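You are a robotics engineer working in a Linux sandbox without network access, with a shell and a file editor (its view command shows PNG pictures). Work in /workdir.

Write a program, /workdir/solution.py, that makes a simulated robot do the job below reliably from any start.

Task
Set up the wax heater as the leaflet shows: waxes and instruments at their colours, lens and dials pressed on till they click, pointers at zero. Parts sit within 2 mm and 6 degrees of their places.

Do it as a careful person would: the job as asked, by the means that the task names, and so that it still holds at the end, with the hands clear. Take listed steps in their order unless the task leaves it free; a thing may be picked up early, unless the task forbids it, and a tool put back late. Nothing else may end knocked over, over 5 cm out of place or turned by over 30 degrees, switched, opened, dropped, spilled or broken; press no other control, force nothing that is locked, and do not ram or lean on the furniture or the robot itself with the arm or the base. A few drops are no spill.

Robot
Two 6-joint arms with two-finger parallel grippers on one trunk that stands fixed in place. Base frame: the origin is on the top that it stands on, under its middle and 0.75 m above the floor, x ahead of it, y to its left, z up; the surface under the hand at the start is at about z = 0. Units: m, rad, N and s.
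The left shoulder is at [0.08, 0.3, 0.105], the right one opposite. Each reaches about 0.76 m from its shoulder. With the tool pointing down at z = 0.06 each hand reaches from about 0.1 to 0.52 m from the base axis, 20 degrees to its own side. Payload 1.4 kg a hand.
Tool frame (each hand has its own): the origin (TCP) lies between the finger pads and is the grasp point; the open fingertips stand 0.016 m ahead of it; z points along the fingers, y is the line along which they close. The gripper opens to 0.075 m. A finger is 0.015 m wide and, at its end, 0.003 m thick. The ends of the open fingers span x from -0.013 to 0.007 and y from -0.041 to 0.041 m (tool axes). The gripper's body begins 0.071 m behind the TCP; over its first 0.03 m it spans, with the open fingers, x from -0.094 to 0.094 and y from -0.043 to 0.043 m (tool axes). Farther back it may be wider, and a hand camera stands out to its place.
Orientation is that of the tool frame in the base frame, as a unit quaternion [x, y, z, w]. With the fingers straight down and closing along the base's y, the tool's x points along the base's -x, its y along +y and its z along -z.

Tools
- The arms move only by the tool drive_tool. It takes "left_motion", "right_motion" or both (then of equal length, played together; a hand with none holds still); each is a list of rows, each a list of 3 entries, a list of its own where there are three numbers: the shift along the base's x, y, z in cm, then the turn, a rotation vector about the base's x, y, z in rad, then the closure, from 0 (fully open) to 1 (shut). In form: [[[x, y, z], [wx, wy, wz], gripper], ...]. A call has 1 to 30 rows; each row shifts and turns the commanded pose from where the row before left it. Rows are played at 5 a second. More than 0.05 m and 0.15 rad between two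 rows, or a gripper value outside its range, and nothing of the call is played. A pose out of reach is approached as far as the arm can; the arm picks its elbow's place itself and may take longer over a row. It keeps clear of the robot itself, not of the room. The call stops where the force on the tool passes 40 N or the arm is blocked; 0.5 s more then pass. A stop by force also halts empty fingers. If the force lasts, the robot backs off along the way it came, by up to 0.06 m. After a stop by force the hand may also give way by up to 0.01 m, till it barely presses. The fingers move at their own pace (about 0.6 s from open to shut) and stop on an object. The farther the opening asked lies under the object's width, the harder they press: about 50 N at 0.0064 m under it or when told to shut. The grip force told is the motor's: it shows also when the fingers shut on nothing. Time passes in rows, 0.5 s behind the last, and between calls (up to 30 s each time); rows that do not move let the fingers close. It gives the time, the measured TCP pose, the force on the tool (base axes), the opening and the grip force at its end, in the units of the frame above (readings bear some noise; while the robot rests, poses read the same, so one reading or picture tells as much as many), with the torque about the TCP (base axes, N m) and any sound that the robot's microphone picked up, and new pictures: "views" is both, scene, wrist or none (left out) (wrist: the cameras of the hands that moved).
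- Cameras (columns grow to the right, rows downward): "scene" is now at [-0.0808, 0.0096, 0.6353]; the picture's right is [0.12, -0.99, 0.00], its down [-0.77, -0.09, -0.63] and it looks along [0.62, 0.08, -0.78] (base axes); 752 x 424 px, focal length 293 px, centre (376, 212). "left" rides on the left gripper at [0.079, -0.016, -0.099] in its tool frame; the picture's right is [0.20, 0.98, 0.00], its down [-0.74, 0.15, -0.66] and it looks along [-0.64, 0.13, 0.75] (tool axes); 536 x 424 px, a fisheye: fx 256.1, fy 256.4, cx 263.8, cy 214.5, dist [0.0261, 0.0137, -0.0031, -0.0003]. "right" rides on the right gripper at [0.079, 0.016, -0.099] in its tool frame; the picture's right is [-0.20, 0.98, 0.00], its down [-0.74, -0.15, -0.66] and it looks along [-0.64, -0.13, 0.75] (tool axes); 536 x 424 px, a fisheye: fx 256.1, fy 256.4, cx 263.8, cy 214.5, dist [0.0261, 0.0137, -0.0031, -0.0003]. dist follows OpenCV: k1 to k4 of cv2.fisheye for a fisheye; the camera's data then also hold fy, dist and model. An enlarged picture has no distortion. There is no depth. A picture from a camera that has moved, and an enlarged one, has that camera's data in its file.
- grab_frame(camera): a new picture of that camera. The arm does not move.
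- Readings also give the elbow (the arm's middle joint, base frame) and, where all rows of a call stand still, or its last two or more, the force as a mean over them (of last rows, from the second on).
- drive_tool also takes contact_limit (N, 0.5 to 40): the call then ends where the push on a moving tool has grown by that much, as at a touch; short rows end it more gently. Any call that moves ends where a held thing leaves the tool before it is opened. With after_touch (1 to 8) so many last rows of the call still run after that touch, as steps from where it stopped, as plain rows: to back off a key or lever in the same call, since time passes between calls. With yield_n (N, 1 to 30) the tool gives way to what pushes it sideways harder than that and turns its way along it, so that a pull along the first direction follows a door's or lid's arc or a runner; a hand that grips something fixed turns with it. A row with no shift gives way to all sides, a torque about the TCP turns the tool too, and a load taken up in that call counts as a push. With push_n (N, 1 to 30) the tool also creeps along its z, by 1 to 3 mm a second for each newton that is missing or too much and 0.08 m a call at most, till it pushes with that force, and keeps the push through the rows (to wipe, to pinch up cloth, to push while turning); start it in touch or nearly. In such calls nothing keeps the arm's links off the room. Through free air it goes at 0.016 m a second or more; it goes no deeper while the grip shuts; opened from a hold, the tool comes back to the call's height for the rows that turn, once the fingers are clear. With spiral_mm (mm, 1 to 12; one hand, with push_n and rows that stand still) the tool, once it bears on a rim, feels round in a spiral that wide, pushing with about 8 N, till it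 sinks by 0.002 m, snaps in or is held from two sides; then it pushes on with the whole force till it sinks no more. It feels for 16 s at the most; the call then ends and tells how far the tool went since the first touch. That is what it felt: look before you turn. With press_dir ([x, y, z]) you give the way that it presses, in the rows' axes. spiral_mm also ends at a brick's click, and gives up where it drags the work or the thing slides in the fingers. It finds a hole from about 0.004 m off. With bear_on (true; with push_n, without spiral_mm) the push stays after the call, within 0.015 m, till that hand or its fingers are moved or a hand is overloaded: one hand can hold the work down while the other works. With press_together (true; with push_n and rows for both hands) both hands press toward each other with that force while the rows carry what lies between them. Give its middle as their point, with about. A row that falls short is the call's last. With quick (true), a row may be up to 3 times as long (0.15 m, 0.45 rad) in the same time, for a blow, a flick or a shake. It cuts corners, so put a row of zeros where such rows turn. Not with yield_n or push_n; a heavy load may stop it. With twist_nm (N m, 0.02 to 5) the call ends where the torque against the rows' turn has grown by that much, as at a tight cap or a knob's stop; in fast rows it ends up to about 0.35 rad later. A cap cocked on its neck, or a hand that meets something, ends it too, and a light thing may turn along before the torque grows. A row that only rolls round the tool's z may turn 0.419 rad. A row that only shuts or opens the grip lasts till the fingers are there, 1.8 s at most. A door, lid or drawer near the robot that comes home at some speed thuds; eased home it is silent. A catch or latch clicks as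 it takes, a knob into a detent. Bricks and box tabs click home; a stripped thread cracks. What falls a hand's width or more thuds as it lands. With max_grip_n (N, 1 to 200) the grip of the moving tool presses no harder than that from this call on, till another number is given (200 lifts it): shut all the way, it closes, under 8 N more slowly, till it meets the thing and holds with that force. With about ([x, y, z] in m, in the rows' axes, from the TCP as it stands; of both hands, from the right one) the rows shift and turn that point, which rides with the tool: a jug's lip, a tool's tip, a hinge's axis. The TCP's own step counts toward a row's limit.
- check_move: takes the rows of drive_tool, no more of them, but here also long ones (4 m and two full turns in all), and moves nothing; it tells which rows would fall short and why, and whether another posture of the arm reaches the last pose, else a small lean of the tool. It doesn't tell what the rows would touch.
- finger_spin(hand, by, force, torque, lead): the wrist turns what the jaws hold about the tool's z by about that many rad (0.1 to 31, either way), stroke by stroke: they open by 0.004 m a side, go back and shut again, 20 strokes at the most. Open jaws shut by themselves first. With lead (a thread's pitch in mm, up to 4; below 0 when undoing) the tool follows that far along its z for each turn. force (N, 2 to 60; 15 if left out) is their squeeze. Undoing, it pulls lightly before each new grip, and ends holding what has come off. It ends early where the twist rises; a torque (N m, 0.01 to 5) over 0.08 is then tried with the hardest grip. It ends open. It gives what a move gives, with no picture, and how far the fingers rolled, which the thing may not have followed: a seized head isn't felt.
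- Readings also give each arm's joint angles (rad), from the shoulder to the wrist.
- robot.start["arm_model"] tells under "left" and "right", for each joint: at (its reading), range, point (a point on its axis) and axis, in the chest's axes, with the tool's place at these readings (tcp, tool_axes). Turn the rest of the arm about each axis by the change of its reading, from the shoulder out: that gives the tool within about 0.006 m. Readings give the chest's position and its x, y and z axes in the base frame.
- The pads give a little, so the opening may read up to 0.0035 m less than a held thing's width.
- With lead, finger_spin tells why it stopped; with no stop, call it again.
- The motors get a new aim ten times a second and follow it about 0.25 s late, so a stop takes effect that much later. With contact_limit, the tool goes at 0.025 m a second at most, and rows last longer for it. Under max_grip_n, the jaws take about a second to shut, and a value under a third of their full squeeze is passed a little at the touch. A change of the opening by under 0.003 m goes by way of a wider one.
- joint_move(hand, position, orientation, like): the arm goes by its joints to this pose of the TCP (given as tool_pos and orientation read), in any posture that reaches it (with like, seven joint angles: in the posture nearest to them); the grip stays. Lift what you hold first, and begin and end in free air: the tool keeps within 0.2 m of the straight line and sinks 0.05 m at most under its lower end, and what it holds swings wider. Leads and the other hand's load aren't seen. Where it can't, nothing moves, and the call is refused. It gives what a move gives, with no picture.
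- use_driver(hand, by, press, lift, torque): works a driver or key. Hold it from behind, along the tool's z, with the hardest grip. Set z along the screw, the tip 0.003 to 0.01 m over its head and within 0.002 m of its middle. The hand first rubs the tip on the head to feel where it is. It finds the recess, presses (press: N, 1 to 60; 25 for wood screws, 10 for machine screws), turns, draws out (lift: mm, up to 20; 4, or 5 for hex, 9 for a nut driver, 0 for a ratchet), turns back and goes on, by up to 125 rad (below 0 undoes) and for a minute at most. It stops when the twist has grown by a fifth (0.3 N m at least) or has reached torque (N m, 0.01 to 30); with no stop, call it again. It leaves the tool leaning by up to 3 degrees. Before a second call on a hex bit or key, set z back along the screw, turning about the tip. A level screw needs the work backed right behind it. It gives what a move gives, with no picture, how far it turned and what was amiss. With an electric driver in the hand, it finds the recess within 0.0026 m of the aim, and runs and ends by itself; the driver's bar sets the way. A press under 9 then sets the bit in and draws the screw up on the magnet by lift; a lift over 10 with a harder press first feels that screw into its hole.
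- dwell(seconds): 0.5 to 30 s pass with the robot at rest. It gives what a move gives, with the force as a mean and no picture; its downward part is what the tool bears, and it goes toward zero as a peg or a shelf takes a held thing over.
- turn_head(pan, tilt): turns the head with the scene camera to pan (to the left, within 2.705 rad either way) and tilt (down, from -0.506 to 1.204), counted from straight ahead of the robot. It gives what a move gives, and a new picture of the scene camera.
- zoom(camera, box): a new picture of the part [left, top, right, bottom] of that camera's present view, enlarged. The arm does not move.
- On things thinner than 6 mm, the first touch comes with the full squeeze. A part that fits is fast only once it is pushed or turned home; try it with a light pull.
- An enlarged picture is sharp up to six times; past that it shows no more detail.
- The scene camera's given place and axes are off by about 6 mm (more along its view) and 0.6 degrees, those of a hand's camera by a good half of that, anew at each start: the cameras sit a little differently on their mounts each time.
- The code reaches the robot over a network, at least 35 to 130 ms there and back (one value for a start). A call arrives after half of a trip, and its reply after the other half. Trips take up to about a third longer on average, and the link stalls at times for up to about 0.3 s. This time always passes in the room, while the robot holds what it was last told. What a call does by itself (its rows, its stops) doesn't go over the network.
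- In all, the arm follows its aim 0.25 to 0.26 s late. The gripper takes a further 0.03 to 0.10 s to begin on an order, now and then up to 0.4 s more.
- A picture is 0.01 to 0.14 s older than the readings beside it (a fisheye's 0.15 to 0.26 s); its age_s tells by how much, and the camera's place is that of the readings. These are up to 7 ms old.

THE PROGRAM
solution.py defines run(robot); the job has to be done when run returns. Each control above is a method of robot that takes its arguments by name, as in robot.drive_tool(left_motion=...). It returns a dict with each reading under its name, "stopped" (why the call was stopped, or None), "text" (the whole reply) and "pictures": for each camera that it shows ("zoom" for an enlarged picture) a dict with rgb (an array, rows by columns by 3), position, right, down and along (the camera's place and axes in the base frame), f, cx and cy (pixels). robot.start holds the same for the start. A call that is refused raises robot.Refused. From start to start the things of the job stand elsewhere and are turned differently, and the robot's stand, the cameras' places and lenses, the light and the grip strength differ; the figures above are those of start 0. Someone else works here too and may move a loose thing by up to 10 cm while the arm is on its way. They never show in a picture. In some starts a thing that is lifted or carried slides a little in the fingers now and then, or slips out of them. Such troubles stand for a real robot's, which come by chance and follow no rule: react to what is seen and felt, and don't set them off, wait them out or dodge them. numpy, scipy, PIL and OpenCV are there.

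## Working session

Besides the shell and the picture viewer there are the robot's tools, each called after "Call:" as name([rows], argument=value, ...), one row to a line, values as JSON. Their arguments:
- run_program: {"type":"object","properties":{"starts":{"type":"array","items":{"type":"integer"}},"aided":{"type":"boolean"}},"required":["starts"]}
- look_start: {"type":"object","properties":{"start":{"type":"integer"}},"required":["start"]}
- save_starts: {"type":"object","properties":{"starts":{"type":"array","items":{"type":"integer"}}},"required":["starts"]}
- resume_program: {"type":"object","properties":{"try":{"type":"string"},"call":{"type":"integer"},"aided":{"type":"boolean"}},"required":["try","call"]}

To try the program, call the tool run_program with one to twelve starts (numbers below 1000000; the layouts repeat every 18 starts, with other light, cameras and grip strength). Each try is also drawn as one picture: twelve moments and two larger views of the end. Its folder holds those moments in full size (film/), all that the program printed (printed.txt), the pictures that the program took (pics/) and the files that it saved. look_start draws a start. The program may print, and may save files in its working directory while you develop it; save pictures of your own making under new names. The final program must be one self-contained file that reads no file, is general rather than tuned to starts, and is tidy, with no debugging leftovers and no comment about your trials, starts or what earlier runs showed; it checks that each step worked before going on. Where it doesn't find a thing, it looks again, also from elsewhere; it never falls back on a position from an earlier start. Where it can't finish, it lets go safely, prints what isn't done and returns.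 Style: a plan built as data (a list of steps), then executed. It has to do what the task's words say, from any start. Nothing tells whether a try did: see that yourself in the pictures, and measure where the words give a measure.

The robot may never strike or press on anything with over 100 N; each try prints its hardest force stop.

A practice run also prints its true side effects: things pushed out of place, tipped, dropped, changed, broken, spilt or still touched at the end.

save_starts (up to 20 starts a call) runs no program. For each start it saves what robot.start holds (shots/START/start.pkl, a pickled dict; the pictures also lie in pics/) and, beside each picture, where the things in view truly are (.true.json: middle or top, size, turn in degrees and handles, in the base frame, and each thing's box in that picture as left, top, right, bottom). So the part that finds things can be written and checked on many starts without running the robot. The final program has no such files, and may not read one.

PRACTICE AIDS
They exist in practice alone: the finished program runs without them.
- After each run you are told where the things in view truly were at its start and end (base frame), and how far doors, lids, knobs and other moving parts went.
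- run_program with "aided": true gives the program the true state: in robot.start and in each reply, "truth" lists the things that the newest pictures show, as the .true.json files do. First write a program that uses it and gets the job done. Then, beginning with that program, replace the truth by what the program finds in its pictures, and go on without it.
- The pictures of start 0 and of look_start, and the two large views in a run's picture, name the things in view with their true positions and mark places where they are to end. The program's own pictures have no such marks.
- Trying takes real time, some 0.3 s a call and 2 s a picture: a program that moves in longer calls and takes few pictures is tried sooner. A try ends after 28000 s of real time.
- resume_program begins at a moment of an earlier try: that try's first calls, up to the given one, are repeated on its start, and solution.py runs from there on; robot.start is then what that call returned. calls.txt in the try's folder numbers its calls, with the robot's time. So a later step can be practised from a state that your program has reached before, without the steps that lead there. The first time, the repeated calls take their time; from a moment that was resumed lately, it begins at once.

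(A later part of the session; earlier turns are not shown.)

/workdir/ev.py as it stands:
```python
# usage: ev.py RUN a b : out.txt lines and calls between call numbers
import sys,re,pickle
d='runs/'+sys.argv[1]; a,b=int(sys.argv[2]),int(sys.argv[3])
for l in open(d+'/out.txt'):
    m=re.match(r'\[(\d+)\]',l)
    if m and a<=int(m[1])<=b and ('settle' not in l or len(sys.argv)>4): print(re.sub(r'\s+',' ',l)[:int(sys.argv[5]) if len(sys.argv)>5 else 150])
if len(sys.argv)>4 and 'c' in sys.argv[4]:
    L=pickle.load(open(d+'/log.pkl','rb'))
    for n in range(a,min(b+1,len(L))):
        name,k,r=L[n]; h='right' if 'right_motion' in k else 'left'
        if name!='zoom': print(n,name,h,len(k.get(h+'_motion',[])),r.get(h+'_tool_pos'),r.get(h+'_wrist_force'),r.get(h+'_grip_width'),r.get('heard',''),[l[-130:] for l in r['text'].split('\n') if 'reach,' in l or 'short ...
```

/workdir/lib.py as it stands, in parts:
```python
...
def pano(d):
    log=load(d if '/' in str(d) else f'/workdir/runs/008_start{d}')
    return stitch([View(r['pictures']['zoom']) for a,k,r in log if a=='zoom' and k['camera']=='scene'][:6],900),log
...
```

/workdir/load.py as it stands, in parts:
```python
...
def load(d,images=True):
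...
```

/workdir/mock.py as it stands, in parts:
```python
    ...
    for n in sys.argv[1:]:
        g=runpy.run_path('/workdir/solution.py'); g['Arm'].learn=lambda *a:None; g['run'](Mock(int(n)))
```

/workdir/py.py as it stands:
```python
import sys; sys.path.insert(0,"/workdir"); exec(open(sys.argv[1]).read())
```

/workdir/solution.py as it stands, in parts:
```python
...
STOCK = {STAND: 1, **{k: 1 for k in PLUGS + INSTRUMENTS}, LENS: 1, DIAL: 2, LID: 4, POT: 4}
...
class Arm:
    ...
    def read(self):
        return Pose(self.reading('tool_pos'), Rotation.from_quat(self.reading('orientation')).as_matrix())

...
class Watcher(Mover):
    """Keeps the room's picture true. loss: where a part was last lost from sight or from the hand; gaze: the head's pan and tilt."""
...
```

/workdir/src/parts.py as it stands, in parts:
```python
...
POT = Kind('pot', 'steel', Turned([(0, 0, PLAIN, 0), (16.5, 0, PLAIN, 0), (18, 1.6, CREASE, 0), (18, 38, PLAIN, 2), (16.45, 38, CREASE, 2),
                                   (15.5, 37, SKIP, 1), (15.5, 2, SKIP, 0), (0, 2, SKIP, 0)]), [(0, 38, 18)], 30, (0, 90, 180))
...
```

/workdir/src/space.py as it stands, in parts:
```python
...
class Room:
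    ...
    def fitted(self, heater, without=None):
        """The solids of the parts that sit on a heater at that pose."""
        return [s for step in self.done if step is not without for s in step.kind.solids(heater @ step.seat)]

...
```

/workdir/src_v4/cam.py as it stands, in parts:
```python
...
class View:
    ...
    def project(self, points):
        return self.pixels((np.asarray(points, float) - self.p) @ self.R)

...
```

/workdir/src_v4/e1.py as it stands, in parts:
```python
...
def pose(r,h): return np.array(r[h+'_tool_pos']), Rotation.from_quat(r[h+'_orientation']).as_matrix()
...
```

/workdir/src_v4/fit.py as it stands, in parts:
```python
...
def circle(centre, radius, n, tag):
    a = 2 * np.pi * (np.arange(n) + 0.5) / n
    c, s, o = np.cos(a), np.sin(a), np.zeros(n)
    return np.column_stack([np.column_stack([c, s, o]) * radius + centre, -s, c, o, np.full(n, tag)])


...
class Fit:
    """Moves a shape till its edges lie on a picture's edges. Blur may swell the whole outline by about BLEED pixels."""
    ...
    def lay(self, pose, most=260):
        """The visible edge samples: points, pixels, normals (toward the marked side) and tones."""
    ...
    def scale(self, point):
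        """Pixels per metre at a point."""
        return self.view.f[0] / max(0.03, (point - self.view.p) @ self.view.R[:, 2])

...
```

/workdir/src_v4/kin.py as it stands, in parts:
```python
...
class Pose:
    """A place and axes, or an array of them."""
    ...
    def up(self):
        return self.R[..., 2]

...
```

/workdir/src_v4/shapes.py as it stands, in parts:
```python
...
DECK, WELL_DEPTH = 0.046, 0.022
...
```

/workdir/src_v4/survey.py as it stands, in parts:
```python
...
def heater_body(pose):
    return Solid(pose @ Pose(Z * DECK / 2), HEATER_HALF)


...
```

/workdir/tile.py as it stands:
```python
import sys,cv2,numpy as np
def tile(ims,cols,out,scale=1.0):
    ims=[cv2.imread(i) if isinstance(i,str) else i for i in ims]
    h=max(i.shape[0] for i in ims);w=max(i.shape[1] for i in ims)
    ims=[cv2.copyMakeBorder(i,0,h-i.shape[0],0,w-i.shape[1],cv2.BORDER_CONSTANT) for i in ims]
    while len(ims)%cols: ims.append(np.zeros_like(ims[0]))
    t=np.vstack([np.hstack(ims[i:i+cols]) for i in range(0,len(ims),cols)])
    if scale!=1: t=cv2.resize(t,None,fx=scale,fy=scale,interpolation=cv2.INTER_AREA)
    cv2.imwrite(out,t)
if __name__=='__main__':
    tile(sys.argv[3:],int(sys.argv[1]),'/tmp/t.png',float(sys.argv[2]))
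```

View /tmp/t.png

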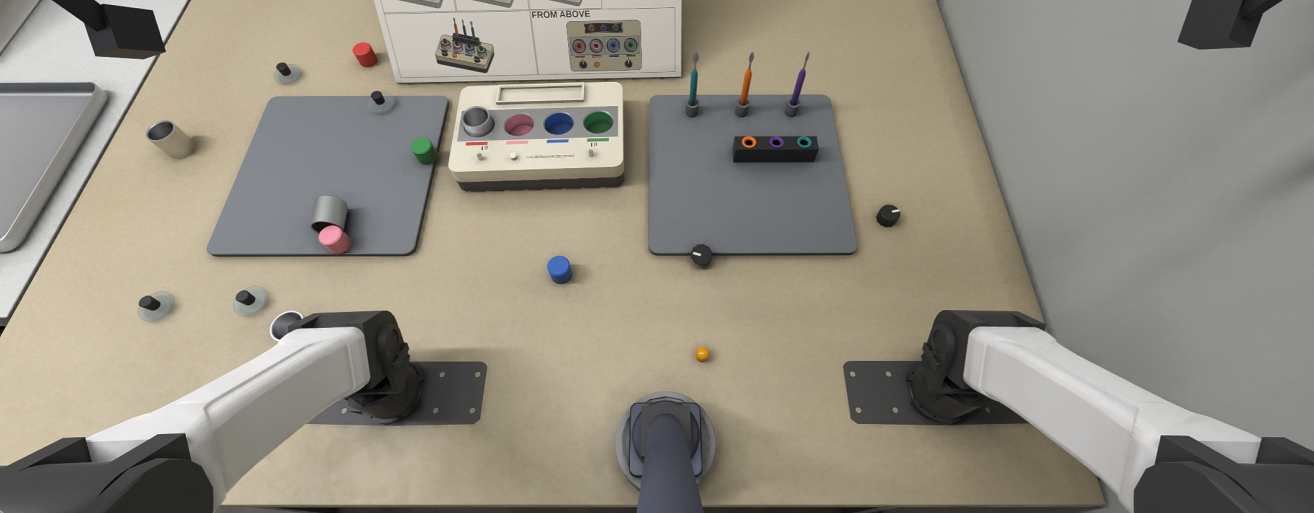

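```bash
cd /workdir; cat src/fit.py src/turned.py src/cam.py
```

```text
# ---------------------------------------------------------------- fitting outlines to pictures
def segment(a, b, step, tag):
    """Edge samples: rows of point, tangent and tag. Seen from outside, the marked side lies to the left."""
    a, b = np.array(a, float), np.array(b, float)
    n = max(1, int(np.linalg.norm(b - a) / step + 0.5))
    points = a + (b - a) * ((np.arange(n) + 0.5) / n)[:, None]
    return np.column_stack([points, np.tile(unit(b - a), (n, 1)), np.full(n, tag)])


def circle(centre, radius, n, tag):
    a = 2 * np.pi * (np.arange(n) + 0.5) / n
    c, s, o = np.cos(a), np.sin(a), np.zeros(n)
    return np.column_stack([np.column_stack([c, s, o]) * radius + centre, -s, c, o, np.full(n, tag)])


def rectangle(x0, x1, y0, y1, z, step, tag):
    c = [(x0, y0, z), (x1, y0, z), (x1, y1, z), (x0, y1, z)]
    return np.vstack([segment(c[i], c[(i + 1) % 4], step, tag) for i in range(4)])


def sample(image, px):
    return cv2.remap(image, px.astype(np.float32), None, cv2.INTER_LINEAR, borderMode=cv2.BORDER_REPLICATE)


def spread(shift, turn):
    """Information matrix of a pose that is known to within these shifts and turns."""
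    return np.diag(1.0 / np.concatenate([np.broadcast_to(shift, 3), np.broadcast_to(turn, 3)]) ** 2)


# A tone tells how an edge looks: weights for the relative step in red, green and blue toward the
# marked side, a weight for the step's size, and how much the edge counts in a fit's score.
def step_tone(inner, outer):
    step = np.log(np.divide(inner, outer))
    gain = 1 / (0.2 * np.linalg.norm(step))
    return [*(2 * gain * unit(step)), -gain, 1]


def hue_tone(chroma, plain=0.8):
    step = np.array([chroma[0], 0, chroma[1]])
    return [*(unit(step - step.mean()) / (0.05 + 0.07 * np.linalg.norm(step))), plain, 1]


DARK_TONE, LIGHT_TONE = [-2.4, -2.4, -2.4, 0, 1], [1.6, 1.6, 1.6, 0, 1]
PLAIN_TONE, CREASE_TONE = [0, 0, 0, 12, 1], [0, 0, 0, 12, 0.3]


class Fit:
    """Moves a shape till its edges lie on a picture's edges. Blur may swell the whole outline by about BLEED pixels."""
    BLEED = 0.3

    def __init__(self, view, shape, screens=()):
        self.view, self.shape, self.screens = view, shape, screens
        self.tones = np.array(shape.tones, np.float32)
        self.pose, self.info, self.score, self.seen = None, np.zeros((6, 6)), 0.0, 0.0

    def lay(self, pose, most=260):
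        """The visible edge samples: points, pixels, normals (toward the marked side) and tones."""
        view = self.view
        edges = self.shape.edges(pose.inv @ view.p)
        edges = edges[::len(edges) // most + 1]
        P = pose @ edges[:, :3]
        u = view.project(P)
        t = view.project(P + edges[:, 3:6] @ pose.R.T * 1e-4) - u
        t /= np.linalg.norm(t, axis=1, keepdims=True) + 1e-12
        ok = view.shows(P, u)
        for screen in self.screens:
            ok &= ~screen.hides(P, view.p)
        self.seen = ok.mean() if len(ok) else 0.0
        return P[ok], u[ok], np.column_stack([t[:, 1], -t[:, 0]])[ok], self.tones[edges[ok, 6].astype(int)]

    @staticmethod
    def contrast(step, tones):
        return (step @ tones[:, :3, None])[..., 0] + np.sqrt((step * step) @ np.ones(3, np.float32)) * tones[:, 3:4]

    def strength(self, u, n, tones, half, step):
        """How well the picture matches each edge at offsets along its normal."""
        s = np.arange(-half - 3, half + 4) * step
        at, image = u[:, None] + n[:, None] * s[None, :, None], self.view.blurred(step)
        line = sum(sample(image, at + n[:, None, ::-1] * [k, -k]) for k in (-1.3 * step, 0, 1.3 * step)) / 3
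        return s[3:-3], self.contrast((line[:, 4:-2] - line[:, 2:-4]) / ((line[:, 6:] + line[:, :-6]) / 2 + 15), tones)

    def run(self, pose, info, reach, prior=None):
        """Refines pose, searching reach pixels around the edges. info tells how well prior is known."""
        prior = prior or pose
        self.pose, self.score = pose, 0.0
        known = np.pad(info, (0, 1))
        known[6, 6] = 1 / (self.BLEED ** 2 + (getattr(self.shape, 'slack', 0) * self.scale(pose.p)) ** 2)
        stages = [reach]
        while stages[-1] > 3.1:
            stages.append(max(3.0, stages[-1] * 0.55))
        for reach in stages + stages[-1:]:
            P, u, n, tones = self.lay(pose)
            if len(P) < 10:
                return self
            step = 1 if reach <= 9 else 2 if reach <= 20 else 4
            s, g = self.strength(u, n, tones, int(np.ceil(reach / step)) + 1, step)
            left, mid, right = g[:, :-2], g[:, 1:-1], g[:, 2:]
            peak = np.where((mid >= left) & (mid > right), np.tanh(np.maximum(mid, 0)) ** 2, 0)
            where = s[1:-1] + step * np.clip(0.5 * (left - right) / np.minimum(left - 2 * mid + right, -1e-9), -0.5, 0.5)
            slope = ((self.view.project(P + np.eye(3)[:, None] * 1e-5) - u) * n).sum(2).T * 1e5
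            J = np.column_stack([slope, np.cross(P - pose.p, slope), np.ones(len(P))])
            off, d = np.append(pose.minus(prior), 0), np.zeros(7)
            for width in np.geomspace(reach * 0.6, max(0.8, reach * 0.2), 5):
                like = peak * np.exp(-0.5 * ((where - (J @ d)[:, None]) / width) ** 2)
                like /= like.sum(1, keepdims=True) + 0.08
                weight = like.sum(1) * min(1.0, 60.0 / len(P)) / (0.6 * width) ** 2
                goal = (like * where).sum(1) / (like.sum(1) + 1e-9)
                H = J.T @ (J * weight[:, None])
                d = np.linalg.solve(H + known, J.T @ (weight * goal) - known @ off)
            pose = pose.moved(d[:3], d[3:6])
        slack = max(1.0, 2e-4 * np.linalg.norm(slope, axis=1).mean())
        support = (peak * np.exp(-0.5 * ((where - (J @ d)[:, None]) / slack) ** 2)).max(1)
        self.info = H[:6, :6] - np.outer(H[6, :6], H[6, :6]) / (H[6, 6] + known[6, 6])
        self.pose, self.score = pose, float(np.average(support, weights=tones[:, 4]))
        return self

    def search(self, pose, info, reach, step):
        """Shifts pose to where its outline meets the most edges; gives it and a score."""
        P, u, n, tones = self.lay(pose, 90)
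        if len(P) < 10:
            return pose, 0.0
        g = np.arange(-(reach // step), reach // step + 1) * step
        shifts = np.array([(x, y) for x in g for y in g if x * x + y * y <= 1.3 * reach ** 2], np.float32)
        grid = np.tile((u + n * step).astype(np.float32), len(shifts)) + shifts.ravel()
        across = np.tile((n * 2 * step).astype(np.float32), len(shifts))
        a, b = (sample(self.view.blurred(step), at.reshape(len(u), -1, 2)) for at in (grid, grid - across))
        match = np.tanh(np.maximum(self.contrast((a - b) / ((a + b) / 2 + 15), tones), 0))
        total = tones[:, 4] @ match / tones[:, 4].sum() * (1 - 0.08 * (shifts ** 2).sum(1) / reach ** 2)
        mid = P.mean(0)
        ray = self.view.rays(self.view.project(mid) + shifts[np.argmax(total)])
        depth = ray @ info[:3, :3] @ (mid - self.view.p) / (ray @ info[:3, :3] @ ray)
        return pose.moved(self.view.p + ray * depth - mid), float(total.max())

    def scale(self, point):
        """Pixels per metre at a point."""
        return self.view.f[0] / max(0.03, (point - self.view.p) @ self.view.R[:, 2])

    def near(self, poses, reach, info, keep=1):
        """The best fit within about reach metres of any of these poses."""
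        scale = self.scale(poses[0].p)
        coarse = scale * max(0.0015, reach / 16)
        step = 2 if coarse < 3 else 4 if coarse < 7 else 8
        found = sorted((self.search(p, info, max(step, scale * reach), step) for p in poses), key=lambda f: -f[1])
        fits = [copy.copy(self).run(pose, info, max(1.5 * step + 2, 0.003 * scale)) for pose, _ in found[:keep]]
        return max(fits, key=lambda f: f.score)

    def sighting(self, known, doubt):
        """Where the camera stood, with its information matrix, if the thing is at known to within doubt."""
        eye = known @ self.pose.inv @ Pose(self.view.p, self.view.R)
        info = self.info - self.info @ np.linalg.solve(self.info + doubt, self.info)
        lever = np.eye(6)
        lever[:3, 3:] = np.cross(known.p - eye.p, np.eye(3))
        return eye, lever.T @ info @ lever


# ---------------------------------------------------------------- outlines
SKIP, MARKED, PLAIN, CREASE, WHITE = -1, 0, 1, 2, 3


class Turned:
    """A solid of revolution. Its profile runs from the bottom's middle out, up and in again, in mm:
    radius, height, the tag of the face that begins there, and how that corner shows between two
    visible faces (0 not, 1 faintly, 2 clearly, 3 as the foot of that face). slack: how well its size is known."""

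    def __init__(self, profile, tone=DARK_TONE, step=0.0012, slack=0.00006):
        self.slack = slack
        self.tones = [tone, PLAIN_TONE, CREASE_TONE, LIGHT_TONE]
        table = np.array(profile, float)
        self.corner, self.face = table[:, :2] / 1000, table[:-1, 2].astype(int)
        self.crease = np.array([SKIP, CREASE, PLAIN, MARKED])[table[:, 3].astype(int)]
        self.run = np.diff(self.corner, axis=0)
        self.normal = self.run[:, ::-1] * [1, -1] / np.linalg.norm(self.run, axis=1, keepdims=True)
        self.level = (self.normal * self.corner[:-1]).sum(1)
        self.step = step
        count = np.ceil(2 * np.pi * self.corner[1:-1, 0] / step).astype(int)
        self.ring = np.repeat(np.arange(1, len(table) - 1), count)
        self.angle = np.concatenate([np.linspace(0, 2 * np.pi, n, endpoint=False) for n in count])

    def hides(self, points, eye):
        """Whether the solid lies between each point and the eye."""
        p, d = points[:, None], (eye - points)[:, None]
        nr, nz = self.normal.T
        k, m = self.level - nz * p[..., 2], -nz * d[..., 2]
        a = nr ** 2 * (d[..., :2] ** 2).sum(2) - m * m + 1e-18
        b = nr ** 2 * (p[..., :2] * d[..., :2]).sum(2) - k * m
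        root = b * b - a * (nr ** 2 * (p[..., :2] ** 2).sum(2) - k * k)
        hit = np.zeros(len(points), bool)
        for sign in (1, -1):
            t = (sign * np.sqrt(np.maximum(root, 0)) - b) / a
            at = p + d * t[..., None]
            rz = np.stack([np.hypot(at[..., 0], at[..., 1]), at[..., 2]], -1) - self.corner[:-1]
            along = (rz * self.run).sum(2) / (self.run ** 2).sum(1)
            hit |= ((t > 0) & (t < 1) & (along >= 0) & (along <= 1) & (np.abs((rz * self.normal).sum(2)) < 1e-6)).any(1)
        return hit

    def edges(self, eye):
        def spun(rz, angle):
            return np.column_stack([rz[..., 0] * np.cos(angle), rz[..., 0] * np.sin(angle), rz[..., 1] + 0 * angle])

        i, angle = self.ring, self.angle
        points, before, after = (spun(rz, angle) for rz in (self.corner[i], self.normal[i - 1], self.normal[i]))
        sees_before, sees_after = (((eye - points) * n).sum(1) > 0 for n in (before, after))
        tags = np.where(sees_before & sees_after, self.crease[i],
                        np.where(sees_after, self.face[i], np.where(sees_before, self.face[i - 1], SKIP)))
        tangents = np.column_stack([-np.sin(angle), np.cos(angle), 0 * angle]) * np.where(sees_after, 1, -1)[:, None]
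        rows, outward = [np.column_stack([points, tangents, tags])], [(before + after) / 2]
        for k, (nr, nz) in enumerate(self.normal):
            c = (self.level[k] - nz * eye[2]) / (nr * np.hypot(eye[0], eye[1]) + 1e-12)
            if nr > 0.01 and abs(c) < 1:
                for side in (1, -1):
                    at = np.array([np.arctan2(eye[1], eye[0]) + side * np.arccos(c)])
                    ends = [spun(self.corner[j], at)[0] for j in (k, k + 1)][::side]
                    rows.append(segment(*ends, self.step, self.face[k]))
                    outward.append(np.repeat(spun(self.normal[k], at), len(rows[-1]), 0))
        rows, outward = np.vstack(rows), np.vstack(outward)
        used = rows[:, 6] != SKIP
        return rows[used][~self.hides(rows[used, :3] + outward[used] * 1e-4, eye)]


# ---------------------------------------------------------------- cameras
class View:
    """A picture with its camera: axes R (columns right, down, along) and place p."""

    def __init__(self, pic):
        self.rgb = np.ascontiguousarray(pic['rgb'][:, :, :3])
        self.p = np.array(pic['position'], float)
        u, _, vt = np.linalg.svd(np.array([pic['right'], pic['down'], pic['along']], float).T)
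        self.R = u @ vt
        self.f = np.array([pic['f'], pic.get('fy') or pic['f']], float)
        self.c = np.array([pic['cx'], pic['cy']], float) - 0.5
        self.dist = np.array(pic['dist'], float) if pic.get('model') == 'fisheye' else None
        self.blurs, self.mask, self.cast = {}, None, np.zeros(2)

    def bend(self, theta):
        t2 = theta * theta
        k = self.dist
        return theta * (1 + t2 * (k[0] + t2 * (k[1] + t2 * (k[2] + t2 * k[3]))))

    def pixels(self, local):
        """Pixels of points given in the camera's own axes."""
        if self.dist is None:
            return local[..., :2] / np.maximum(local[..., 2:], 1e-4) * self.f + self.c
        r = np.hypot(local[..., 0], local[..., 1]) + 1e-12
        scale = self.bend(np.arctan2(r, local[..., 2])) / r
        return local[..., :2] * scale[..., None] * self.f + self.c

    def project(self, points):
        return self.pixels((np.asarray(points, float) - self.p) @ self.R)

    def rays(self, px):
        xy = (np.asarray(px, float) - self.c) / self.f
        if self.dist is None:
            local = np.concatenate([xy, np.ones_like(xy[..., :1])], -1)
        else:
            r = np.linalg.norm(xy, axis=-1, keepdims=True) + 1e-12
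            theta = r.copy()
            for _ in range(6):
                theta = theta * r / self.bend(theta)
            local = np.concatenate([xy / r * np.sin(theta), np.cos(theta)], -1)
        return local / np.linalg.norm(local, axis=-1, keepdims=True) @ self.R.T

    def on_level(self, px, z):
        d = self.rays(px)
        return self.p + d * ((z - self.p[2]) / np.minimum(d[..., 2:], -1e-3))

    def blurred(self, step):
        if step not in self.blurs:
            self.blurs[step] = cv2.GaussianBlur(self.rgb.astype(np.float32), (0, 0), 0.7 * step)
        return self.blurs[step]

    def shows(self, points, px):
        """Whether these points, at these pixels, lie in the picture and outside its mask."""
        h, w = self.rgb.shape[:2]
        ok = (px[..., 0] > 3) & (px[..., 0] < w - 4) & (px[..., 1] > 3) & (px[..., 1] < h - 4)
        ok &= (points - self.p) @ self.R[:, 2] > 0.01
        if self.mask is not None:
            ok[ok] = self.mask[px[ok][:, 1].astype(int), px[ok][:, 0].astype(int)] == 0
        return ok

    def paint(self, mask, points, grow=0):
        """Marks in mask the convex hull of these points."""
        points = points[(points - self.p) @ self.R[:, 2] > 0.02]
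        if len(points) > 2:
            hull = cv2.convexHull(np.clip(self.project(points), -2e4, 2e4).round().astype(np.int32))
            cv2.fillConvexPoly(mask, hull, 1)
            cv2.polylines(mask, [hull], True, 1, 2 * int(grow) + 1)
        return mask

    def blank(self):
        return np.zeros(self.rgb.shape[:2], np.uint8)


def stitch(views, f):
    """One view from enlarged pictures of the same camera."""
    ends = np.array([[-v.c / v.f, (np.array(v.rgb.shape[1::-1]) - 1 - v.c) / v.f] for v in views])
    low, high = ends[:, 0].min(0), ends[:, 1].max(0)
    whole, size = copy.copy(views[0]), tuple(int(n) for n in (high - low) * f)
    whole.f, whole.c, whole.blurs = np.array([f, f], float), -low * f, {}
    total, weight = np.zeros((*size[::-1], 3), np.float32), np.zeros(size[::-1], np.float32)
    for v in views:
        k = f / v.f[0]
        M = np.column_stack([np.eye(2) * k, whole.c - k * v.c])
        fade = cv2.distanceTransform(np.pad(np.ones(np.subtract(v.rgb.shape[:2], 2), np.uint8), 1), cv2.DIST_L1, 3)
        fade = cv2.warpAffine(fade + 0.01, M, size)
        total += cv2.warpAffine(v.rgb, M, size, borderMode=cv2.BORDER_REPLICATE) * fade[..., None]
        weight += fade
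    whole.rgb = (total / (weight[..., None] + 1e-9) + 0.5).astype(np.uint8)
    return whole
```

```bash
cd /workdir; cat load.py; cat src/arm.py
```

```text
import pickle,glob,json,os,cv2,numpy as np
def load(d,images=True):
    log=pickle.load(open(d+'/log.pkl','rb'))
    files=sorted(glob.glob(d+'/pics/*.png'),key=lambda f:int(os.path.basename(f).split('_')[0]))
    by={}
    for f in files: by.setdefault(os.path.basename(f)[:-4].split('_')[1],[]).append(f)
    for name,kw,r in log:
        for c,p in r['pictures'].items():
            if by.get(c):
                p['file']=by[c].pop(0)
                if images: p['rgb']=cv2.imread(p['file'])[:,:,::-1].copy()
    return log


# ---------------------------------------------------------------- the arms
OPENING, TIP = 0.075, 0.016
STIFFNESS = np.array([80, 80, 80, 10, 10, 10])


def jacobian(hand, q, point):
    shoulder, elbow, wrist, centre, _, R = chain(hand, q)
    s = SIDE[hand]
    turned = rot(-s * Z * q[0])
    roll = turned @ rot(Y * (q[1] + q[2] + q[3] - np.pi))[:, 0]
    axes = np.array([-s * Z, *[turned[:, 1]] * 3, s * roll, -s * R[:, 2]])
    return np.vstack([np.cross(axes, point - np.array([foot(hand), shoulder, elbow, wrist, centre, centre])).T, axes.T])


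def fused(given, sightings):
    """The pose that agrees best with several sightings of it, and its information matrix."""
    info = sum(weight for _, weight in sightings)
    step = np.linalg.solve(info, sum(weight @ pose.minus(given) for pose, weight in sightings))
    return given.moved(step[:3], step[3:]), info


class Arm:
    """One arm. Its joints' zeros, the stand of its foot and its camera's seat are estimated from what the camera sees."""

    def __init__(self, link, hand):
        self.link, self.hand = link, hand
        self.zero, self.base, self.datum, self.sightings = np.zeros(6), Pose(Z * 0), np.zeros(3), []
        self.closure, self.cast = 0.0, np.zeros(2)
        self.command, self.rests = self.read(), 2
        self.lens = View(link.last['pictures'][hand])
        self.given_mount = self.mount = self.read().inv @ Pose(self.lens.p, self.lens.R)
        self.mount_prior = (self.given_mount, spread(0.004, 0.005))

    def reading(self, name):
        return self.link.last[f'{self.hand}_{name}']

    def read(self):
        return Pose(self.reading('tool_pos'), Rotation.from_quat(self.reading('orientation')).as_matrix())

    def motors(self, read=None):
        q = ik(self.hand, read or self.read())
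        return np.delete(self.reading('joint angles'), 2) if np.isnan(q).any() else q

    def tool_at(self, motors):
        """Where the tool truly is at these motor angles."""
        return self.base @ fk(self.hand, motors + self.zero)

    def tool(self, read=None):
        return self.tool_at(self.motors(read))

    def solve(self, pose):
        """The motor angles that truly put the tool at pose."""
        return ik(self.hand, self.base.inv @ pose) - self.zero

    def rows(self, path, pace):
        """Rows from the present command along a path of motor angles; pace is the longest step."""
        poses, q = [], self.motors(self.command)
        for goal in path:
            probe = [fk(self.hand, q + (goal - q) * t) for t in np.linspace(0, 1, 7)]
            steps = np.array([b.minus(a) for a, b in zip(probe, probe[1:])])
            need = np.maximum(np.linalg.norm(steps[:, :3], axis=1) / pace, np.linalg.norm(steps[:, 3:], axis=1) / 0.13)
            n = max(1, int(np.ceil(need.max() * 6)))
            poses += [fk(self.hand, q + (goal - q) * k / n) for k in range(1, n + 1)]
            q = goal
        steps = [b.minus(a) for a, b in zip([self.command] + poses, poses)]
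        return [[(d[:3] * 100).tolist(), d[3:].tolist(), self.closure] for d in steps], poses[-1]

    def follow(self, path, pace=0.04, rest=0, **options):
        """Drives along a path of motor angles; tells why it was stopped, if it was."""
        return self.link.drive({self: path}, pace, rest, **options)

    def rest(self):
        """Takes in that the arm stands free where it was told to: after a stop, its command is known only roughly."""
        self.rests = min(self.rests + 1, 6)
        self.command = self.command.moved(*np.split(self.read().minus(self.command) / self.rests, 2))

    def pushing(self, motors, point, force):
        """The command under which the arm, held at these motor angles, pushes with that force at that point."""
        return motors + jacobian(self.hand, motors + self.zero, point)[:3].T @ force / STIFFNESS

    def reaches(self, path):
        """Whether the robot's guard against hitting itself lets the arm follow a path of motor angles."""
        path = [self.motors(self.command), *path]
        counts = [np.abs(b - a).max() for a, b in zip(path, path[1:])]
        counts = [1 + int(count / max(0.12, sum(counts) / (30 - len(path)))) for count in counts]
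        poses = [self.command] + [fk(self.hand, q) for a, b, n in zip(path, path[1:], counts) for q in np.linspace(a, b, n + 1)[1:]]
        rows = [[(d[:3] * 100).tolist(), d[3:].tolist(), self.closure] for d in (b.minus(a) for a, b in zip(poses, poses[1:]))]
        return 'fall short' not in self.link.call('check_move', **{self.hand + '_motion': rows})['text']

    def picture(self, point, radius):
        """A view of the hand's camera at its true place, enlarged around a ball, with the fingers masked."""
        view = self.link.zoom(self.hand, self.lens, (self.tool() @ self.mount).inv @ point, radius)
        view.read = Pose(view.p, view.R) @ self.given_mount.inv
        self.place(view)
        view.mask, view.cast = view.blank(), self.cast
        for finger in Fingers(self.reading('grip_width')).both:
            view.paint(view.mask, view.tool @ finger.rings.reshape(-1, 3), 2 + 0.006 * view.f[0])
        return view

    def place(self, view):
        view.tool = self.tool(view.read)
        eye = view.tool @ self.mount
        view.p, view.R = eye.p, eye.R

    def find_fingers(self):
        """Learns from a picture of the fingers where the camera sits on the hand."""
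        view, origin = self.picture(self.tool() @ (Z * 0.005), 0.05), Pose(Z * 0)
        view.p, view.R, view.mask = self.mount.p, self.mount.R, None
        fit = Fit(view, Fingers(self.reading('grip_width'))).near([origin], 0.012, spread(0.005, 0.002))
        if fit.score > 0.45:
            self.mount_prior = fused(self.mount, [self.mount_prior, fit.sighting(origin, spread(0.0003, 1.0))])
            self.mount = self.mount_prior[0]
        say('fingers', self.hand, fit.score, self.mount.minus(self.given_mount) * 1000)
        return fit.score > 0.45

    def learn(self, fit, known, doubt, is_datum=False):
        """Takes in that the fitted thing is at known, to within doubt; gives where it now appears to be.
        All datum sightings are of one thing, whose place on the table is estimated along with the arm."""
        view = fit.view
        eye, info = fit.sighting(known, doubt)
        seen = Pose(view.p, view.R).inv @ fit.pose
        datum = np.array([[*X, 0, 0, 0], [*Y, 0, 0, 0], [*np.cross(Z, eye.p - known.p), *Z]]).T * is_datum
        self.sightings.append((self.motors(view.read), eye, info - info @ np.linalg.solve(info + spread(0.0007, 0.003), info), datum))
        keep('sighting', self.hand, self.sightings[-1], self.mount_prior)
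        self.adjust()
        self.place(view)
        return Pose(view.p, view.R) @ seen

    def slopes(self, motors, point):
        """How a point of the hand shifts and turns with the joints' zeros and the foot's stand."""
        lever = np.eye(6)
        lever[:3, 3:] = np.cross(np.eye(3), point - self.base @ foot(self.hand)).T
        return np.hstack([jacobian(self.hand, motors + self.zero, self.base.inv @ point), lever])

    def adjust(self):
        """Finds the zeros, the stand, the camera's seat and the datum that agree best with all sightings,
        and with the fingertips lying within some millimetres of their reading in the middle of the arm's field."""
        (seat, seat_info), nominal = self.mount_prior, Pose(foot(self.hand))
        middle = Pose(nominal.p + [0.337, 0, 0.12], tool_axes(0, 0))
        for turn in range(4):
            stand, tip = self.base @ nominal, self.tool(middle).p
            H = np.diag(1 / np.array([0.05] * 6 + [0.011, 0.004, 0.005, 0.007, 0.018, 0.005] + [1] * 6 + [0.0015, 0.0015, 0.005]) ** 2)
            H[12:18, 12:18] = seat_info
            g = -H @ np.concatenate([self.zero, stand.minus(nominal), self.mount.minus(seat), self.datum])
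            J = self.slopes(self.motors(middle), tip)[:3]
            H[:12, :12] += J.T @ J / 0.002 ** 2
            g[:12] += J.T @ (middle.p - tip) / 0.002 ** 2
            for q, eye, weight, datum in self.sightings:
                tool = self.tool_at(q)
                camera = tool @ self.mount
                J = np.hstack([self.slopes(q, camera.p), np.kron(np.eye(2), tool.R), -datum])
                miss = eye.minus(camera) + datum @ self.datum
                weight = weight / (1 + (miss @ weight @ miss / 20 if turn else 0))
                H += J.T @ weight @ J
                g += J.T @ weight @ miss
            d = np.linalg.solve(H, g)
            self.zero, self.base = self.zero + d[:6], stand.moved(d[6:9], d[9:12]) @ nominal.inv
            self.mount, self.datum = self.mount.moved(d[12:15], d[15:18]), self.datum + d[18:]


class Link:
    """The robot's controls, with the newest readings and the sounds heard."""

    def __init__(self, robot):
        self.robot, self.last, self.heard = robot, robot.start, ''

    def call(self, name, **arguments):
        reply = getattr(self.robot, name)(**arguments)
        if 'left_tool_pos' in reply:
            self.last = reply
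        self.heard += str(reply.get('heard', ''))
        return reply

    def drive(self, paths, pace=0.04, rest=0, **options):
        rows, ends = {}, {}
        for arm, path in paths.items():
            rows[arm], ends[arm] = arm.rows(path, pace)
        n = max(len(r) for r in rows.values()) + rest
        for arm in rows:
            rows[arm] += [[[0, 0, 0], [0, 0, 0], arm.closure]] * (n - len(rows[arm]))
        for i in range(0, n, 30):
            reply = self.call('drive_tool', **{arm.hand + '_motion': r[i:i + 30] for arm, r in rows.items()}, **options)
            stopped = reply['stopped'] or ('out of reach' if 'out of reach' in reply['text'] else None)
            if stopped:
                for arm in rows:
                    arm.command, arm.rests = arm.read(), 0
                return stopped
        for arm in rows:
            arm.command = ends[arm]
        return None

    def zoom(self, camera, whole, local, radius):
        """An enlarged view around a ball given in the camera's own axes."""
        half = np.tan(np.arcsin(min(0.85, radius / np.linalg.norm(local))))
        across = unit(np.cross(Y, local))
        ring = unit(local) + half * np.array([across, -across, np.cross(unit(local), across), np.cross(across, unit(local))])
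        px = whole.pixels(ring) + 0.5
        size = whole.rgb.shape[1::-1]
        low, high = np.clip(px.min(0), 0, np.subtract(size, 20)), np.clip(px.max(0), 20, size)
        box = [float(v) for v in (*low, *np.maximum(high, low + 20))]
        return View(self.call('zoom', camera=camera, box=box)['pictures']['zoom'])
```

```bash
cd /workdir
cat > replay.py <<'EOF'
# replay.py RUN [last]: replays the run's own program on its log; dumps the arguments of find_loose / locate
import sys,os,pickle,types,copy,cv2,numpy as np
from load import load
run=sys.argv[1]; last=int(sys.argv[2]) if len(sys.argv)>2 else 10**6
d='/workdir/runs/'+run; out='/workdir/dump/'+run; os.makedirs(out,exist_ok=True); os.chdir(out)
log=load(d,False)
def full(r):
    r=dict(r); r['pictures']={c:dict(p,rgb=cv2.imread(p['file'])[:,:,::-1].copy()) for c,p in r['pictures'].items()}; return r
class Robot:
    class Refused(Exception): pass
    n=0; start=full(log[0][2])
    def __getattr__(s,name):
        def call(**kw):
            Robot.n+=1
            if Robot.n>min(last,len(log)-1): sys.exit()
            a,k,r=log[Robot.n]
            if a!=name: print('diverged',Robot.n,a,name); sys.exit()
            return full(r)
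        return call
m=types.ModuleType('sol'); sys.modules['sol']=m
exec(compile(open(d+'/solution.py').read(),'sol','exec'),m.__dict__)
class P(pickle.Pickler):
    def persistent_id(s,o):
        if isinstance(o,m.Kind): return ('kind',list(m.STOCK).index(o))
        if isinstance(o,(m.Move,m.Arm)): return ('none',0)
def dump(tag,view,*a):
    v=copy.copy(view); v.blurs={}; v.rgb=cv2.imencode('.png',v.rgb)[1] if v.rgb.shape[1]>1000 else list(log[Robot.n][2]['pictures'].values())[0]['file']
    P(open('%04d_%s.pkl'%(Robot.n,tag),'wb')).dump((v,*a))
fl=m.find_loose
def find_loose(view,room,*a):
    r=copy.copy(room); r.loose=list(room.loose); dump('loose',view,room,*a); return fl(view,room,*a)
m.find_loose=find_loose
sm=m.Watcher.see_mats; seen=set()
def see_mats(s,view,point,screens):
    if Robot.n not in seen: seen.add(Robot.n); dump('locate',view,s.room,sys._getframe(1).f_locals['part'])
    return sm(s,view,point,screens)
m.Watcher.see_mats=see_mats
m.run(Robot())
EOF
cat >> lib.py <<'EOF'
def undump(f):
    import pickle
    class U(pickle.Unpickler):
        def find_class(s,mod,name): return globals()[name] if mod=='sol' else super().find_class(mod,name)
        def persistent_load(s,pid): return list(STOCK)[pid[1]] if pid[0]=='kind' else None
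    v,*a=U(open(f,'rb')).load()
    v.rgb=cv2.imread(v.rgb)[:,:,::-1].copy() if isinstance(v.rgb,str) else cv2.imdecode(v.rgb,1)
    return (v,*a)
EOF
export OMP_NUM_THREADS=1; (timeout 1500 python3 replay.py 017_start35 420 > /tmp/r35.txt 2>&1 &) ; (timeout 1500 python3 replay.py 017_start40 260 > /tmp/r40.txt 2>&1 &) ; sleep 100; ls dump/*; cat /tmp/r35.txt /tmp/r40.txt; python3 ev.py 017_start40 30 260 | grep -v "heater\|mat \|down" | tail -32
```

```text
dump/017_start35:
0014_loose.pkl
0037_loose.pkl
0042_loose.pkl
0047_locate.pkl
0070_locate.pkl
0085_loose.pkl
0090_loose.pkl
0092_loose.pkl
0097_loose.pkl
0101_loose.pkl
0105_loose.pkl
0107_loose.pkl
0110_loose.pkl
0113_loose.pkl
0116_loose.pkl
0120_loose.pkl
0123_loose.pkl
0127_loose.pkl
0131_loose.pkl
0134_loose.pkl
0136_loose.pkl
out.txt

dump/017_start40:
0014_loose.pkl
0041_loose.pkl
0047_locate.pkl
0070_locate.pkl
0094_locate.pkl
0100_locate.pkl
0108_locate.pkl
0115_locate.pkl
0124_locate.pkl
0133_locate.pkl
0148_locate.pkl
0164_locate.pkl
0195_locate.pkl
0226_locate.pkl
0253_locate.pkl
kept.pkl
log.pkl
out.txt
[117] TROUBLE no way to see it 
[117] STEP pot in the blue well 195 
[121] move left 2.64 last [110.7 442.9 -3.8] 36 [9, 10] 
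[124] locate pot 0.0449 [22.9 -1.7 2.7] 1 True 
[126] TROUBLE no way to see it 
[126] STEP pot in the blue well 200 
[130] move left 2.64 last [110.7 442.9 -3.8] 36 [9, 10] 
[133] locate pot 0.122 [-6. 2.2 -3.7] -0.00277 True 
[135] TROUBLE no way to see it 
[135] STEP pot in the blue well 204 
[145] move left 3.65 last [110.7 442.9 -3.8] 36 [19, 19] 
[148] locate pot 0.0242 [ -2.2 -18.1 -2. ] 1 True 
[150] TROUBLE no way to see it 
[150] STEP pot in the blue well 210 
[161] move left 3.86 last [110.7 442.9 -3.8] 36 [19, 19] 
[164] locate pot 0.0854 [-14.6 16.9 3.2] 1 True 
[166] TROUBLE no way to see it 
[166] STEP pot in the blue well 216 
[192] move left 5.41 last [110.7 442.9 -3.8] 36 [10, 10] 
[195] locate pot 0.119 [-19.4 10.2 3.7] -1 True 
[197] TROUBLE no way to see it 
[197] STEP pot in the blue well 222 
[223] move left 5.43 last [448.8 289.9 5.6] 36 [26, 29] 
[226] locate pot 0.827 [ 0.9 -2.6 1. ] 0.956 False 
[229] gripped 35 18.8 
[233] hold 0.882 [ -0.5 0.1 -1.4 -3. -11.4 -1.8] 35 
[247] seated pot in the blue well 0.858 0.864 0.116 [ 0.3 0.5 -0. ] 
[247] STEP pot in the green well 266 
[249] move left 3.23 last [110.7 442.9 -3.8] 36 [10, 10] 
[253] locate pot 0.0395 [ -1.9 -24.5 5.2] 1 True 
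[255] TROUBLE no way to see it 
[255] STEP pot in the green well 273 
```

```bash
cd /workdir; python3 ev.py 017_start40 90 117 c 200| grep -v "heater\|mat \|down\|settle" | cut -c1-330; cat > t_x.py <<'EOF'
from lib import *
v,room,part=undump('dump/017_start40/0124_locate.pkl')
from t_plan import *
EOF
head -40 t_plan.py
```

```text
[90] move left 2.41 last [110.7 442.9 -3.8] 36 [10, 10] 
[94] locate pot 0.0802 [-17.7 6.5 4.6] 1 True 
[96] TROUBLE no way to see it 
[96] STEP pot in the blue well 175 
[97] move left 2.44 last [110.7 442.9 -3.8] 36 [10, 10] 
[100] locate pot 0.0338 [-13.7 -17.8 -1.8] 1 True 
[102] TROUBLE no way to see it 
[102] STEP pot in the blue well 181 
[105] move left 2.54 last [110.7 442.9 -3.8] 36 [9, 10] 
[108] locate pot 0.0824 [-14. -7.7 2.6] 1 True 
[110] TROUBLE no way to see it 
[110] STEP pot in the blue well 188 
[112] move left 2.54 last [110.7 442.9 -3.8] 36 [10, 10] 
[115] locate pot 0.0456 [ 13.6 -12.8 3. ] 1 True 
[117] TROUBLE no way to see it 
[117] STEP pot in the blue well 195 
90 check_move left 26 None None None  []
91 check_move left 18 None None None  []
92 drive_tool left 24 [0.118, 0.4338, 0.0891] [1.3, 0.1, -0.2] 0.044  []
93 drive_tool left 1 [0.1176, 0.434, 0.089] [-0.3, -1.2, 0.6] 0.066  []
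95 check_move left 13 None None None  ['ow 10: joint 4 at its end (1 is at the shoulder); short by 0.01 m and 0.035 rad; another posture of the arm reaches the last pose)']
96 check_move left 14 None None None  ['w 11: joint 4 at its end (1 is at the shoulder); short by 0.014 m and 0.052 rad; another posture of the arm reaches the last pose)']
97 check_move left 26 None None None  []
98 check_move left 15 None None None  []
99 drive_tool left 17 [0.1149, 0.4359, 0.0901] [-1.4, 0.8, 0.4] 0.066  []
101 check_move left 25 None None None  ['w 22: joint 4 at its end (1 is at the shoulder); short by 0.015 m and 0.052 rad; another posture of the arm reaches the last pose)']
102 check_move left 25 None None None  ['w 22: joint 4 at its end (1 is at the shoulder); short by 0.015 m and 0.052 rad; another posture of the arm reaches the last pose)']
103 check_move left 26 None None None  ['d; no clear posture reaches the last pose from here; it does with the tool turned by [-0.262, 0.0, 0.035] rad about the base axes)']
104 check_move left 26 None None None  [' no clear posture reaches the last pose from here; it does with the tool turned by [-0.489, 0.14, -0.105] rad about the base axes)']
105 check_move left 26 None None None  []
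106 check_move left 14 None None None  []
107 drive_tool left 19 [0.1182, 0.4376, 0.0915] [0.0, -0.9, -0.8] 0.066  []
109 check_move left 14 None None None  ['ow 11: joint 4 at its end (1 is at the shoulder); short by 0.01 m and 0.035 rad; another posture of the arm reaches the last pose)']
110 check_move left 13 None None None  ['ow 10: joint 4 at its end (1 is at the shoulder); short by 0.01 m and 0.035 rad; another posture of the arm reaches the last pose)']
111 check_move left 18 None None None  [' no clear posture reaches the last pose from here; it does with the tool turned by [-0.489, 0.14, -0.105] rad about the base axes)']
112 check_move left 26 None None None  []
113 check_move left 16 None None None  []
114 drive_tool left 23 [0.1173, 0.4358, 0.0887] [0.3, -0.1, 0.6] 0.066  []
116 check_move left 26 None None None  ['w 23: joint 4 at its end (1 is at the shoulder); short by 0.014 m and 0.052 rad; another posture of the arm reaches the last pose)']
117 check_move left 26 None None None  ['w 23: joint 4 at its end (1 is at the shoulder); short by 0.016 m and 0.052 rad; another posture of the arm reaches the last pose)']
# offline planning on a run's survey tiles: t_plan.py RUNDIR...
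from lib import *
import time,pickle
class FakeArm:
    def __init__(s,h): s.hand=h; s.zero=np.zeros(6); s.base=Pose(Z*0); s.mount=Pose([0.079,0,-0.099])
    solve=Arm.solve
def room_of(d,fresh=False):
    d='runs/'+d; f='/tmp/room_%s.pkl'%d[5:]; ks=list(STOCK)
    log=load(d,False); i=[n for n,l in enumerate(log) if l[0]=='turn_head'][0]; r=log[i][2]; tiles=[]
    for a,k,q in log[i+1:i+7]:
        p=dict(q['pictures']['zoom']); p['rgb']=cv2.imread(p['file'])[:,:,::-1].copy(); tiles.append(View(p))
    v=stitch(tiles,900); arms=[b for h in SIDE for b in bones(h,np.delete(r[h+'_joint angles'],2))]
    room=Room(); chart_room(v,room,arms); room.view=v
    if fresh or not os.path.exists(f): pickle.dump([(ks.index(p.kind),p.pose.p,p.pose.R,p.score) for p in find_loose(v,room,STOCK,arms,0.001,(0.36,0),(0.38,0.9),False)],open(f,'wb'))
    room.loose=[Part(ks[k],Pose(p,R),s) for k,p,R,s in pickle.load(open(f,'rb'))]
    room.holders=[Solid(Pose([*p.pose.p[:2],MAT]),(0.009,0.009,0.018),True) for p in room.loose if p.kind in INSTRUMENTS]
    return room
lean=lambda T:int(np.degrees(np.arccos(min(1,-T.up[2]))))
def job_of(room):
    j=Job.__new__(Job); j.arms=[FakeArm(h) for h in SIDE]; j.room=room; j.allows=lambda *a:True; return j
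def chain_of(j,step,parts):
    o=step.kind.name[:4]; kind=step.kind; room=j.room
    for hop in range(5):
        m=j.choose(step,parts)
        if m is None: return o+' NONE'+str(parts[0].pose.p.round(2)),parts[0],99
        parts=[m.part]; worst=m.cost if hop==0 else worst
        o+=' %s%.0f(%d,%d%s)'%(m.arm.hand[0],m.cost,lean(m.tool),lean(m.goal@m.hold.inv),' skew%d'%np.degrees(np.arccos(min(1,(m.hold@m.grasp).R[1,1]))) if m.span>0.05 else '')
        if m.is_last: return o,m.part,worst
        m.part.pose=kind.resting(m.goal@kind.middle,kind.settled(m.goal.R),room.level(m.goal@kind.middle))
    return o+' LOOP',m.part,99
if __name__=='__main__':
  for d in sys.argv[2:]:
    room=room_of(d); j=job_of(room); out=[]; t0=time.time()
    for step in make_plan():
        c=[q for q in room.loose if q.kind is step.kind]
        if c:
            o,part,worst=chain_of(j,step,c); room.loose.remove(part); out+=[o]*int(worst>6)
        else: out.append('missing '+step.kind.name)
        room.done.append(step)
    print(d,'%.0fs'%(time.time()-t0),'; '.join(out),flush=True)
```

```bash
cd /workdir; cat /tmp/r35.txt; ls dump/017_start35 | wc -l; cat > t_pots.py <<'EOF'
# all pot candidates of the dumped find_loose calls -> /tmp/cands.pkl
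from lib import *
import glob,pickle
out=[]
_fa=find_at
def find_at(view,kind,point,room,screens,upright,doubt):
    f=_fa(view,kind,point,room,screens,upright,doubt)
    if kind is POT and f.score>0.35: out.append((cur,f.pose.p,f.pose.R,f.score,f.seen,f.is_level))
    return f
for cur in sorted(glob.glob('dump/%s/*loose.pkl'%sys.argv[2]))[:int(sys.argv[3])]:
    v,room,wanted,*a=undump(cur)
    if wanted.get(POT): find_loose(v,room,wanted,*a)
pickle.dump(out,open('/tmp/cands_%s.pkl'%sys.argv[2],'wb'))
print(len(out))
EOF
time python3 py.py t_pots.py 017_start35 32
```

```text
31
0
real	2m37.543s
user	2m33.742s
sys	0m1.818s
```

```bash
cd /workdir; cat py.py; ps aux | grep replay | head -3; ls dump/017_start35 | tail -5; tail -3 dump/017_start35/out.txt | cut -c1-200; sed -i 's/^def find_at(view,kind,point,room,screens,upright,doubt):/import lib\n&/; s/^for cur in sorted/lib.find_at=find_at\n&/' t_pots.py; sed -i 's/find_loose(v,room,wanted,\*a)/find_loose(v,room,{POT:wanted[POT]},*a)/' t_pots.py; time python3 py.py t_pots.py 017_start35 32
```

```text
import sys; sys.path.insert(0,"/workdir"); exec(open(sys.argv[1]).read())
agent     8197  0.0  0.0   7696  3232 ?        S    13:55   0:00 timeout 1500 python3 replay.py 017_start35 420
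agent     8269  0.0  0.0   4320  2668 ?        S    14:00   0:00 grep replay
0330_locate.pkl
0332_locate.pkl
0334_locate.pkl
0342_loose.pkl
out.txt
[334]   locate pot 0.311 [-5.8 27.9 -1. ] 0.0143 True
[334] TROUBLE no pot where it was seen
[334] STEP pot in the green well 858
359
real	1m39.295s
user	1m36.063s
sys	0m2.300s
```

```bash
cd /workdir; cat > t_x.py <<'EOF'
from lib import *
import pickle
C=pickle.load(open('/tmp/cands_017_start35.pkl','rb'))
true=[(281,335),(298,455),(400,668),(124,416),(274,416)]
ims=[];seen=[]
C=[c for c in C if c[3]>0.5 or np.linalg.norm((Pose(c[1],c[2])@POT.middle)[:2]*1000-true[-1])<25]
last=None
for f,p,R,s,sn,lv in sorted(C,key=lambda c:(c[0],-c[3])):
    pose=Pose(p,R); m=pose@POT.middle
    if any(f==g and np.linalg.norm(m-q)<0.03 for g,q in seen): continue
    seen.append((f,m))
    if f!=last: v,room,*a=undump(f); last=f
    fit=Fit(v,POT.shape,[heater_body(room.heater)]*int(m[2]<DECK)+room.fitted(room.heater)); k=140/(0.075*fit.scale(m)); c=v.project(m[None])[0]
    M=np.array([[k,0,70-k*c[0]],[0,k,70-k*c[1]]]); im=cv2.warpAffine(v.rgb[:,:,::-1],M,(140,140),flags=cv2.INTER_CUBIC).copy()
    for u in fit.lay(pose,60)[1]: cv2.circle(im,tuple(int(x) for x in M@[*u,1]),0,(0,255,0),-1)
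    t=min(np.linalg.norm(m[:2]*1000-q) for q in true)<20
    cv2.putText(im,'%s %.2f %.1f'%(f[-13:-10],s,pose.up[2]),(2,12),0,.42,(0,200,0) if t else (0,0,255),1); ims.append(im)
print(len(ims)); tile(ims[:54],9,'/tmp/t.png',1)
EOF
python3 t_x.py
```

```text
80
```

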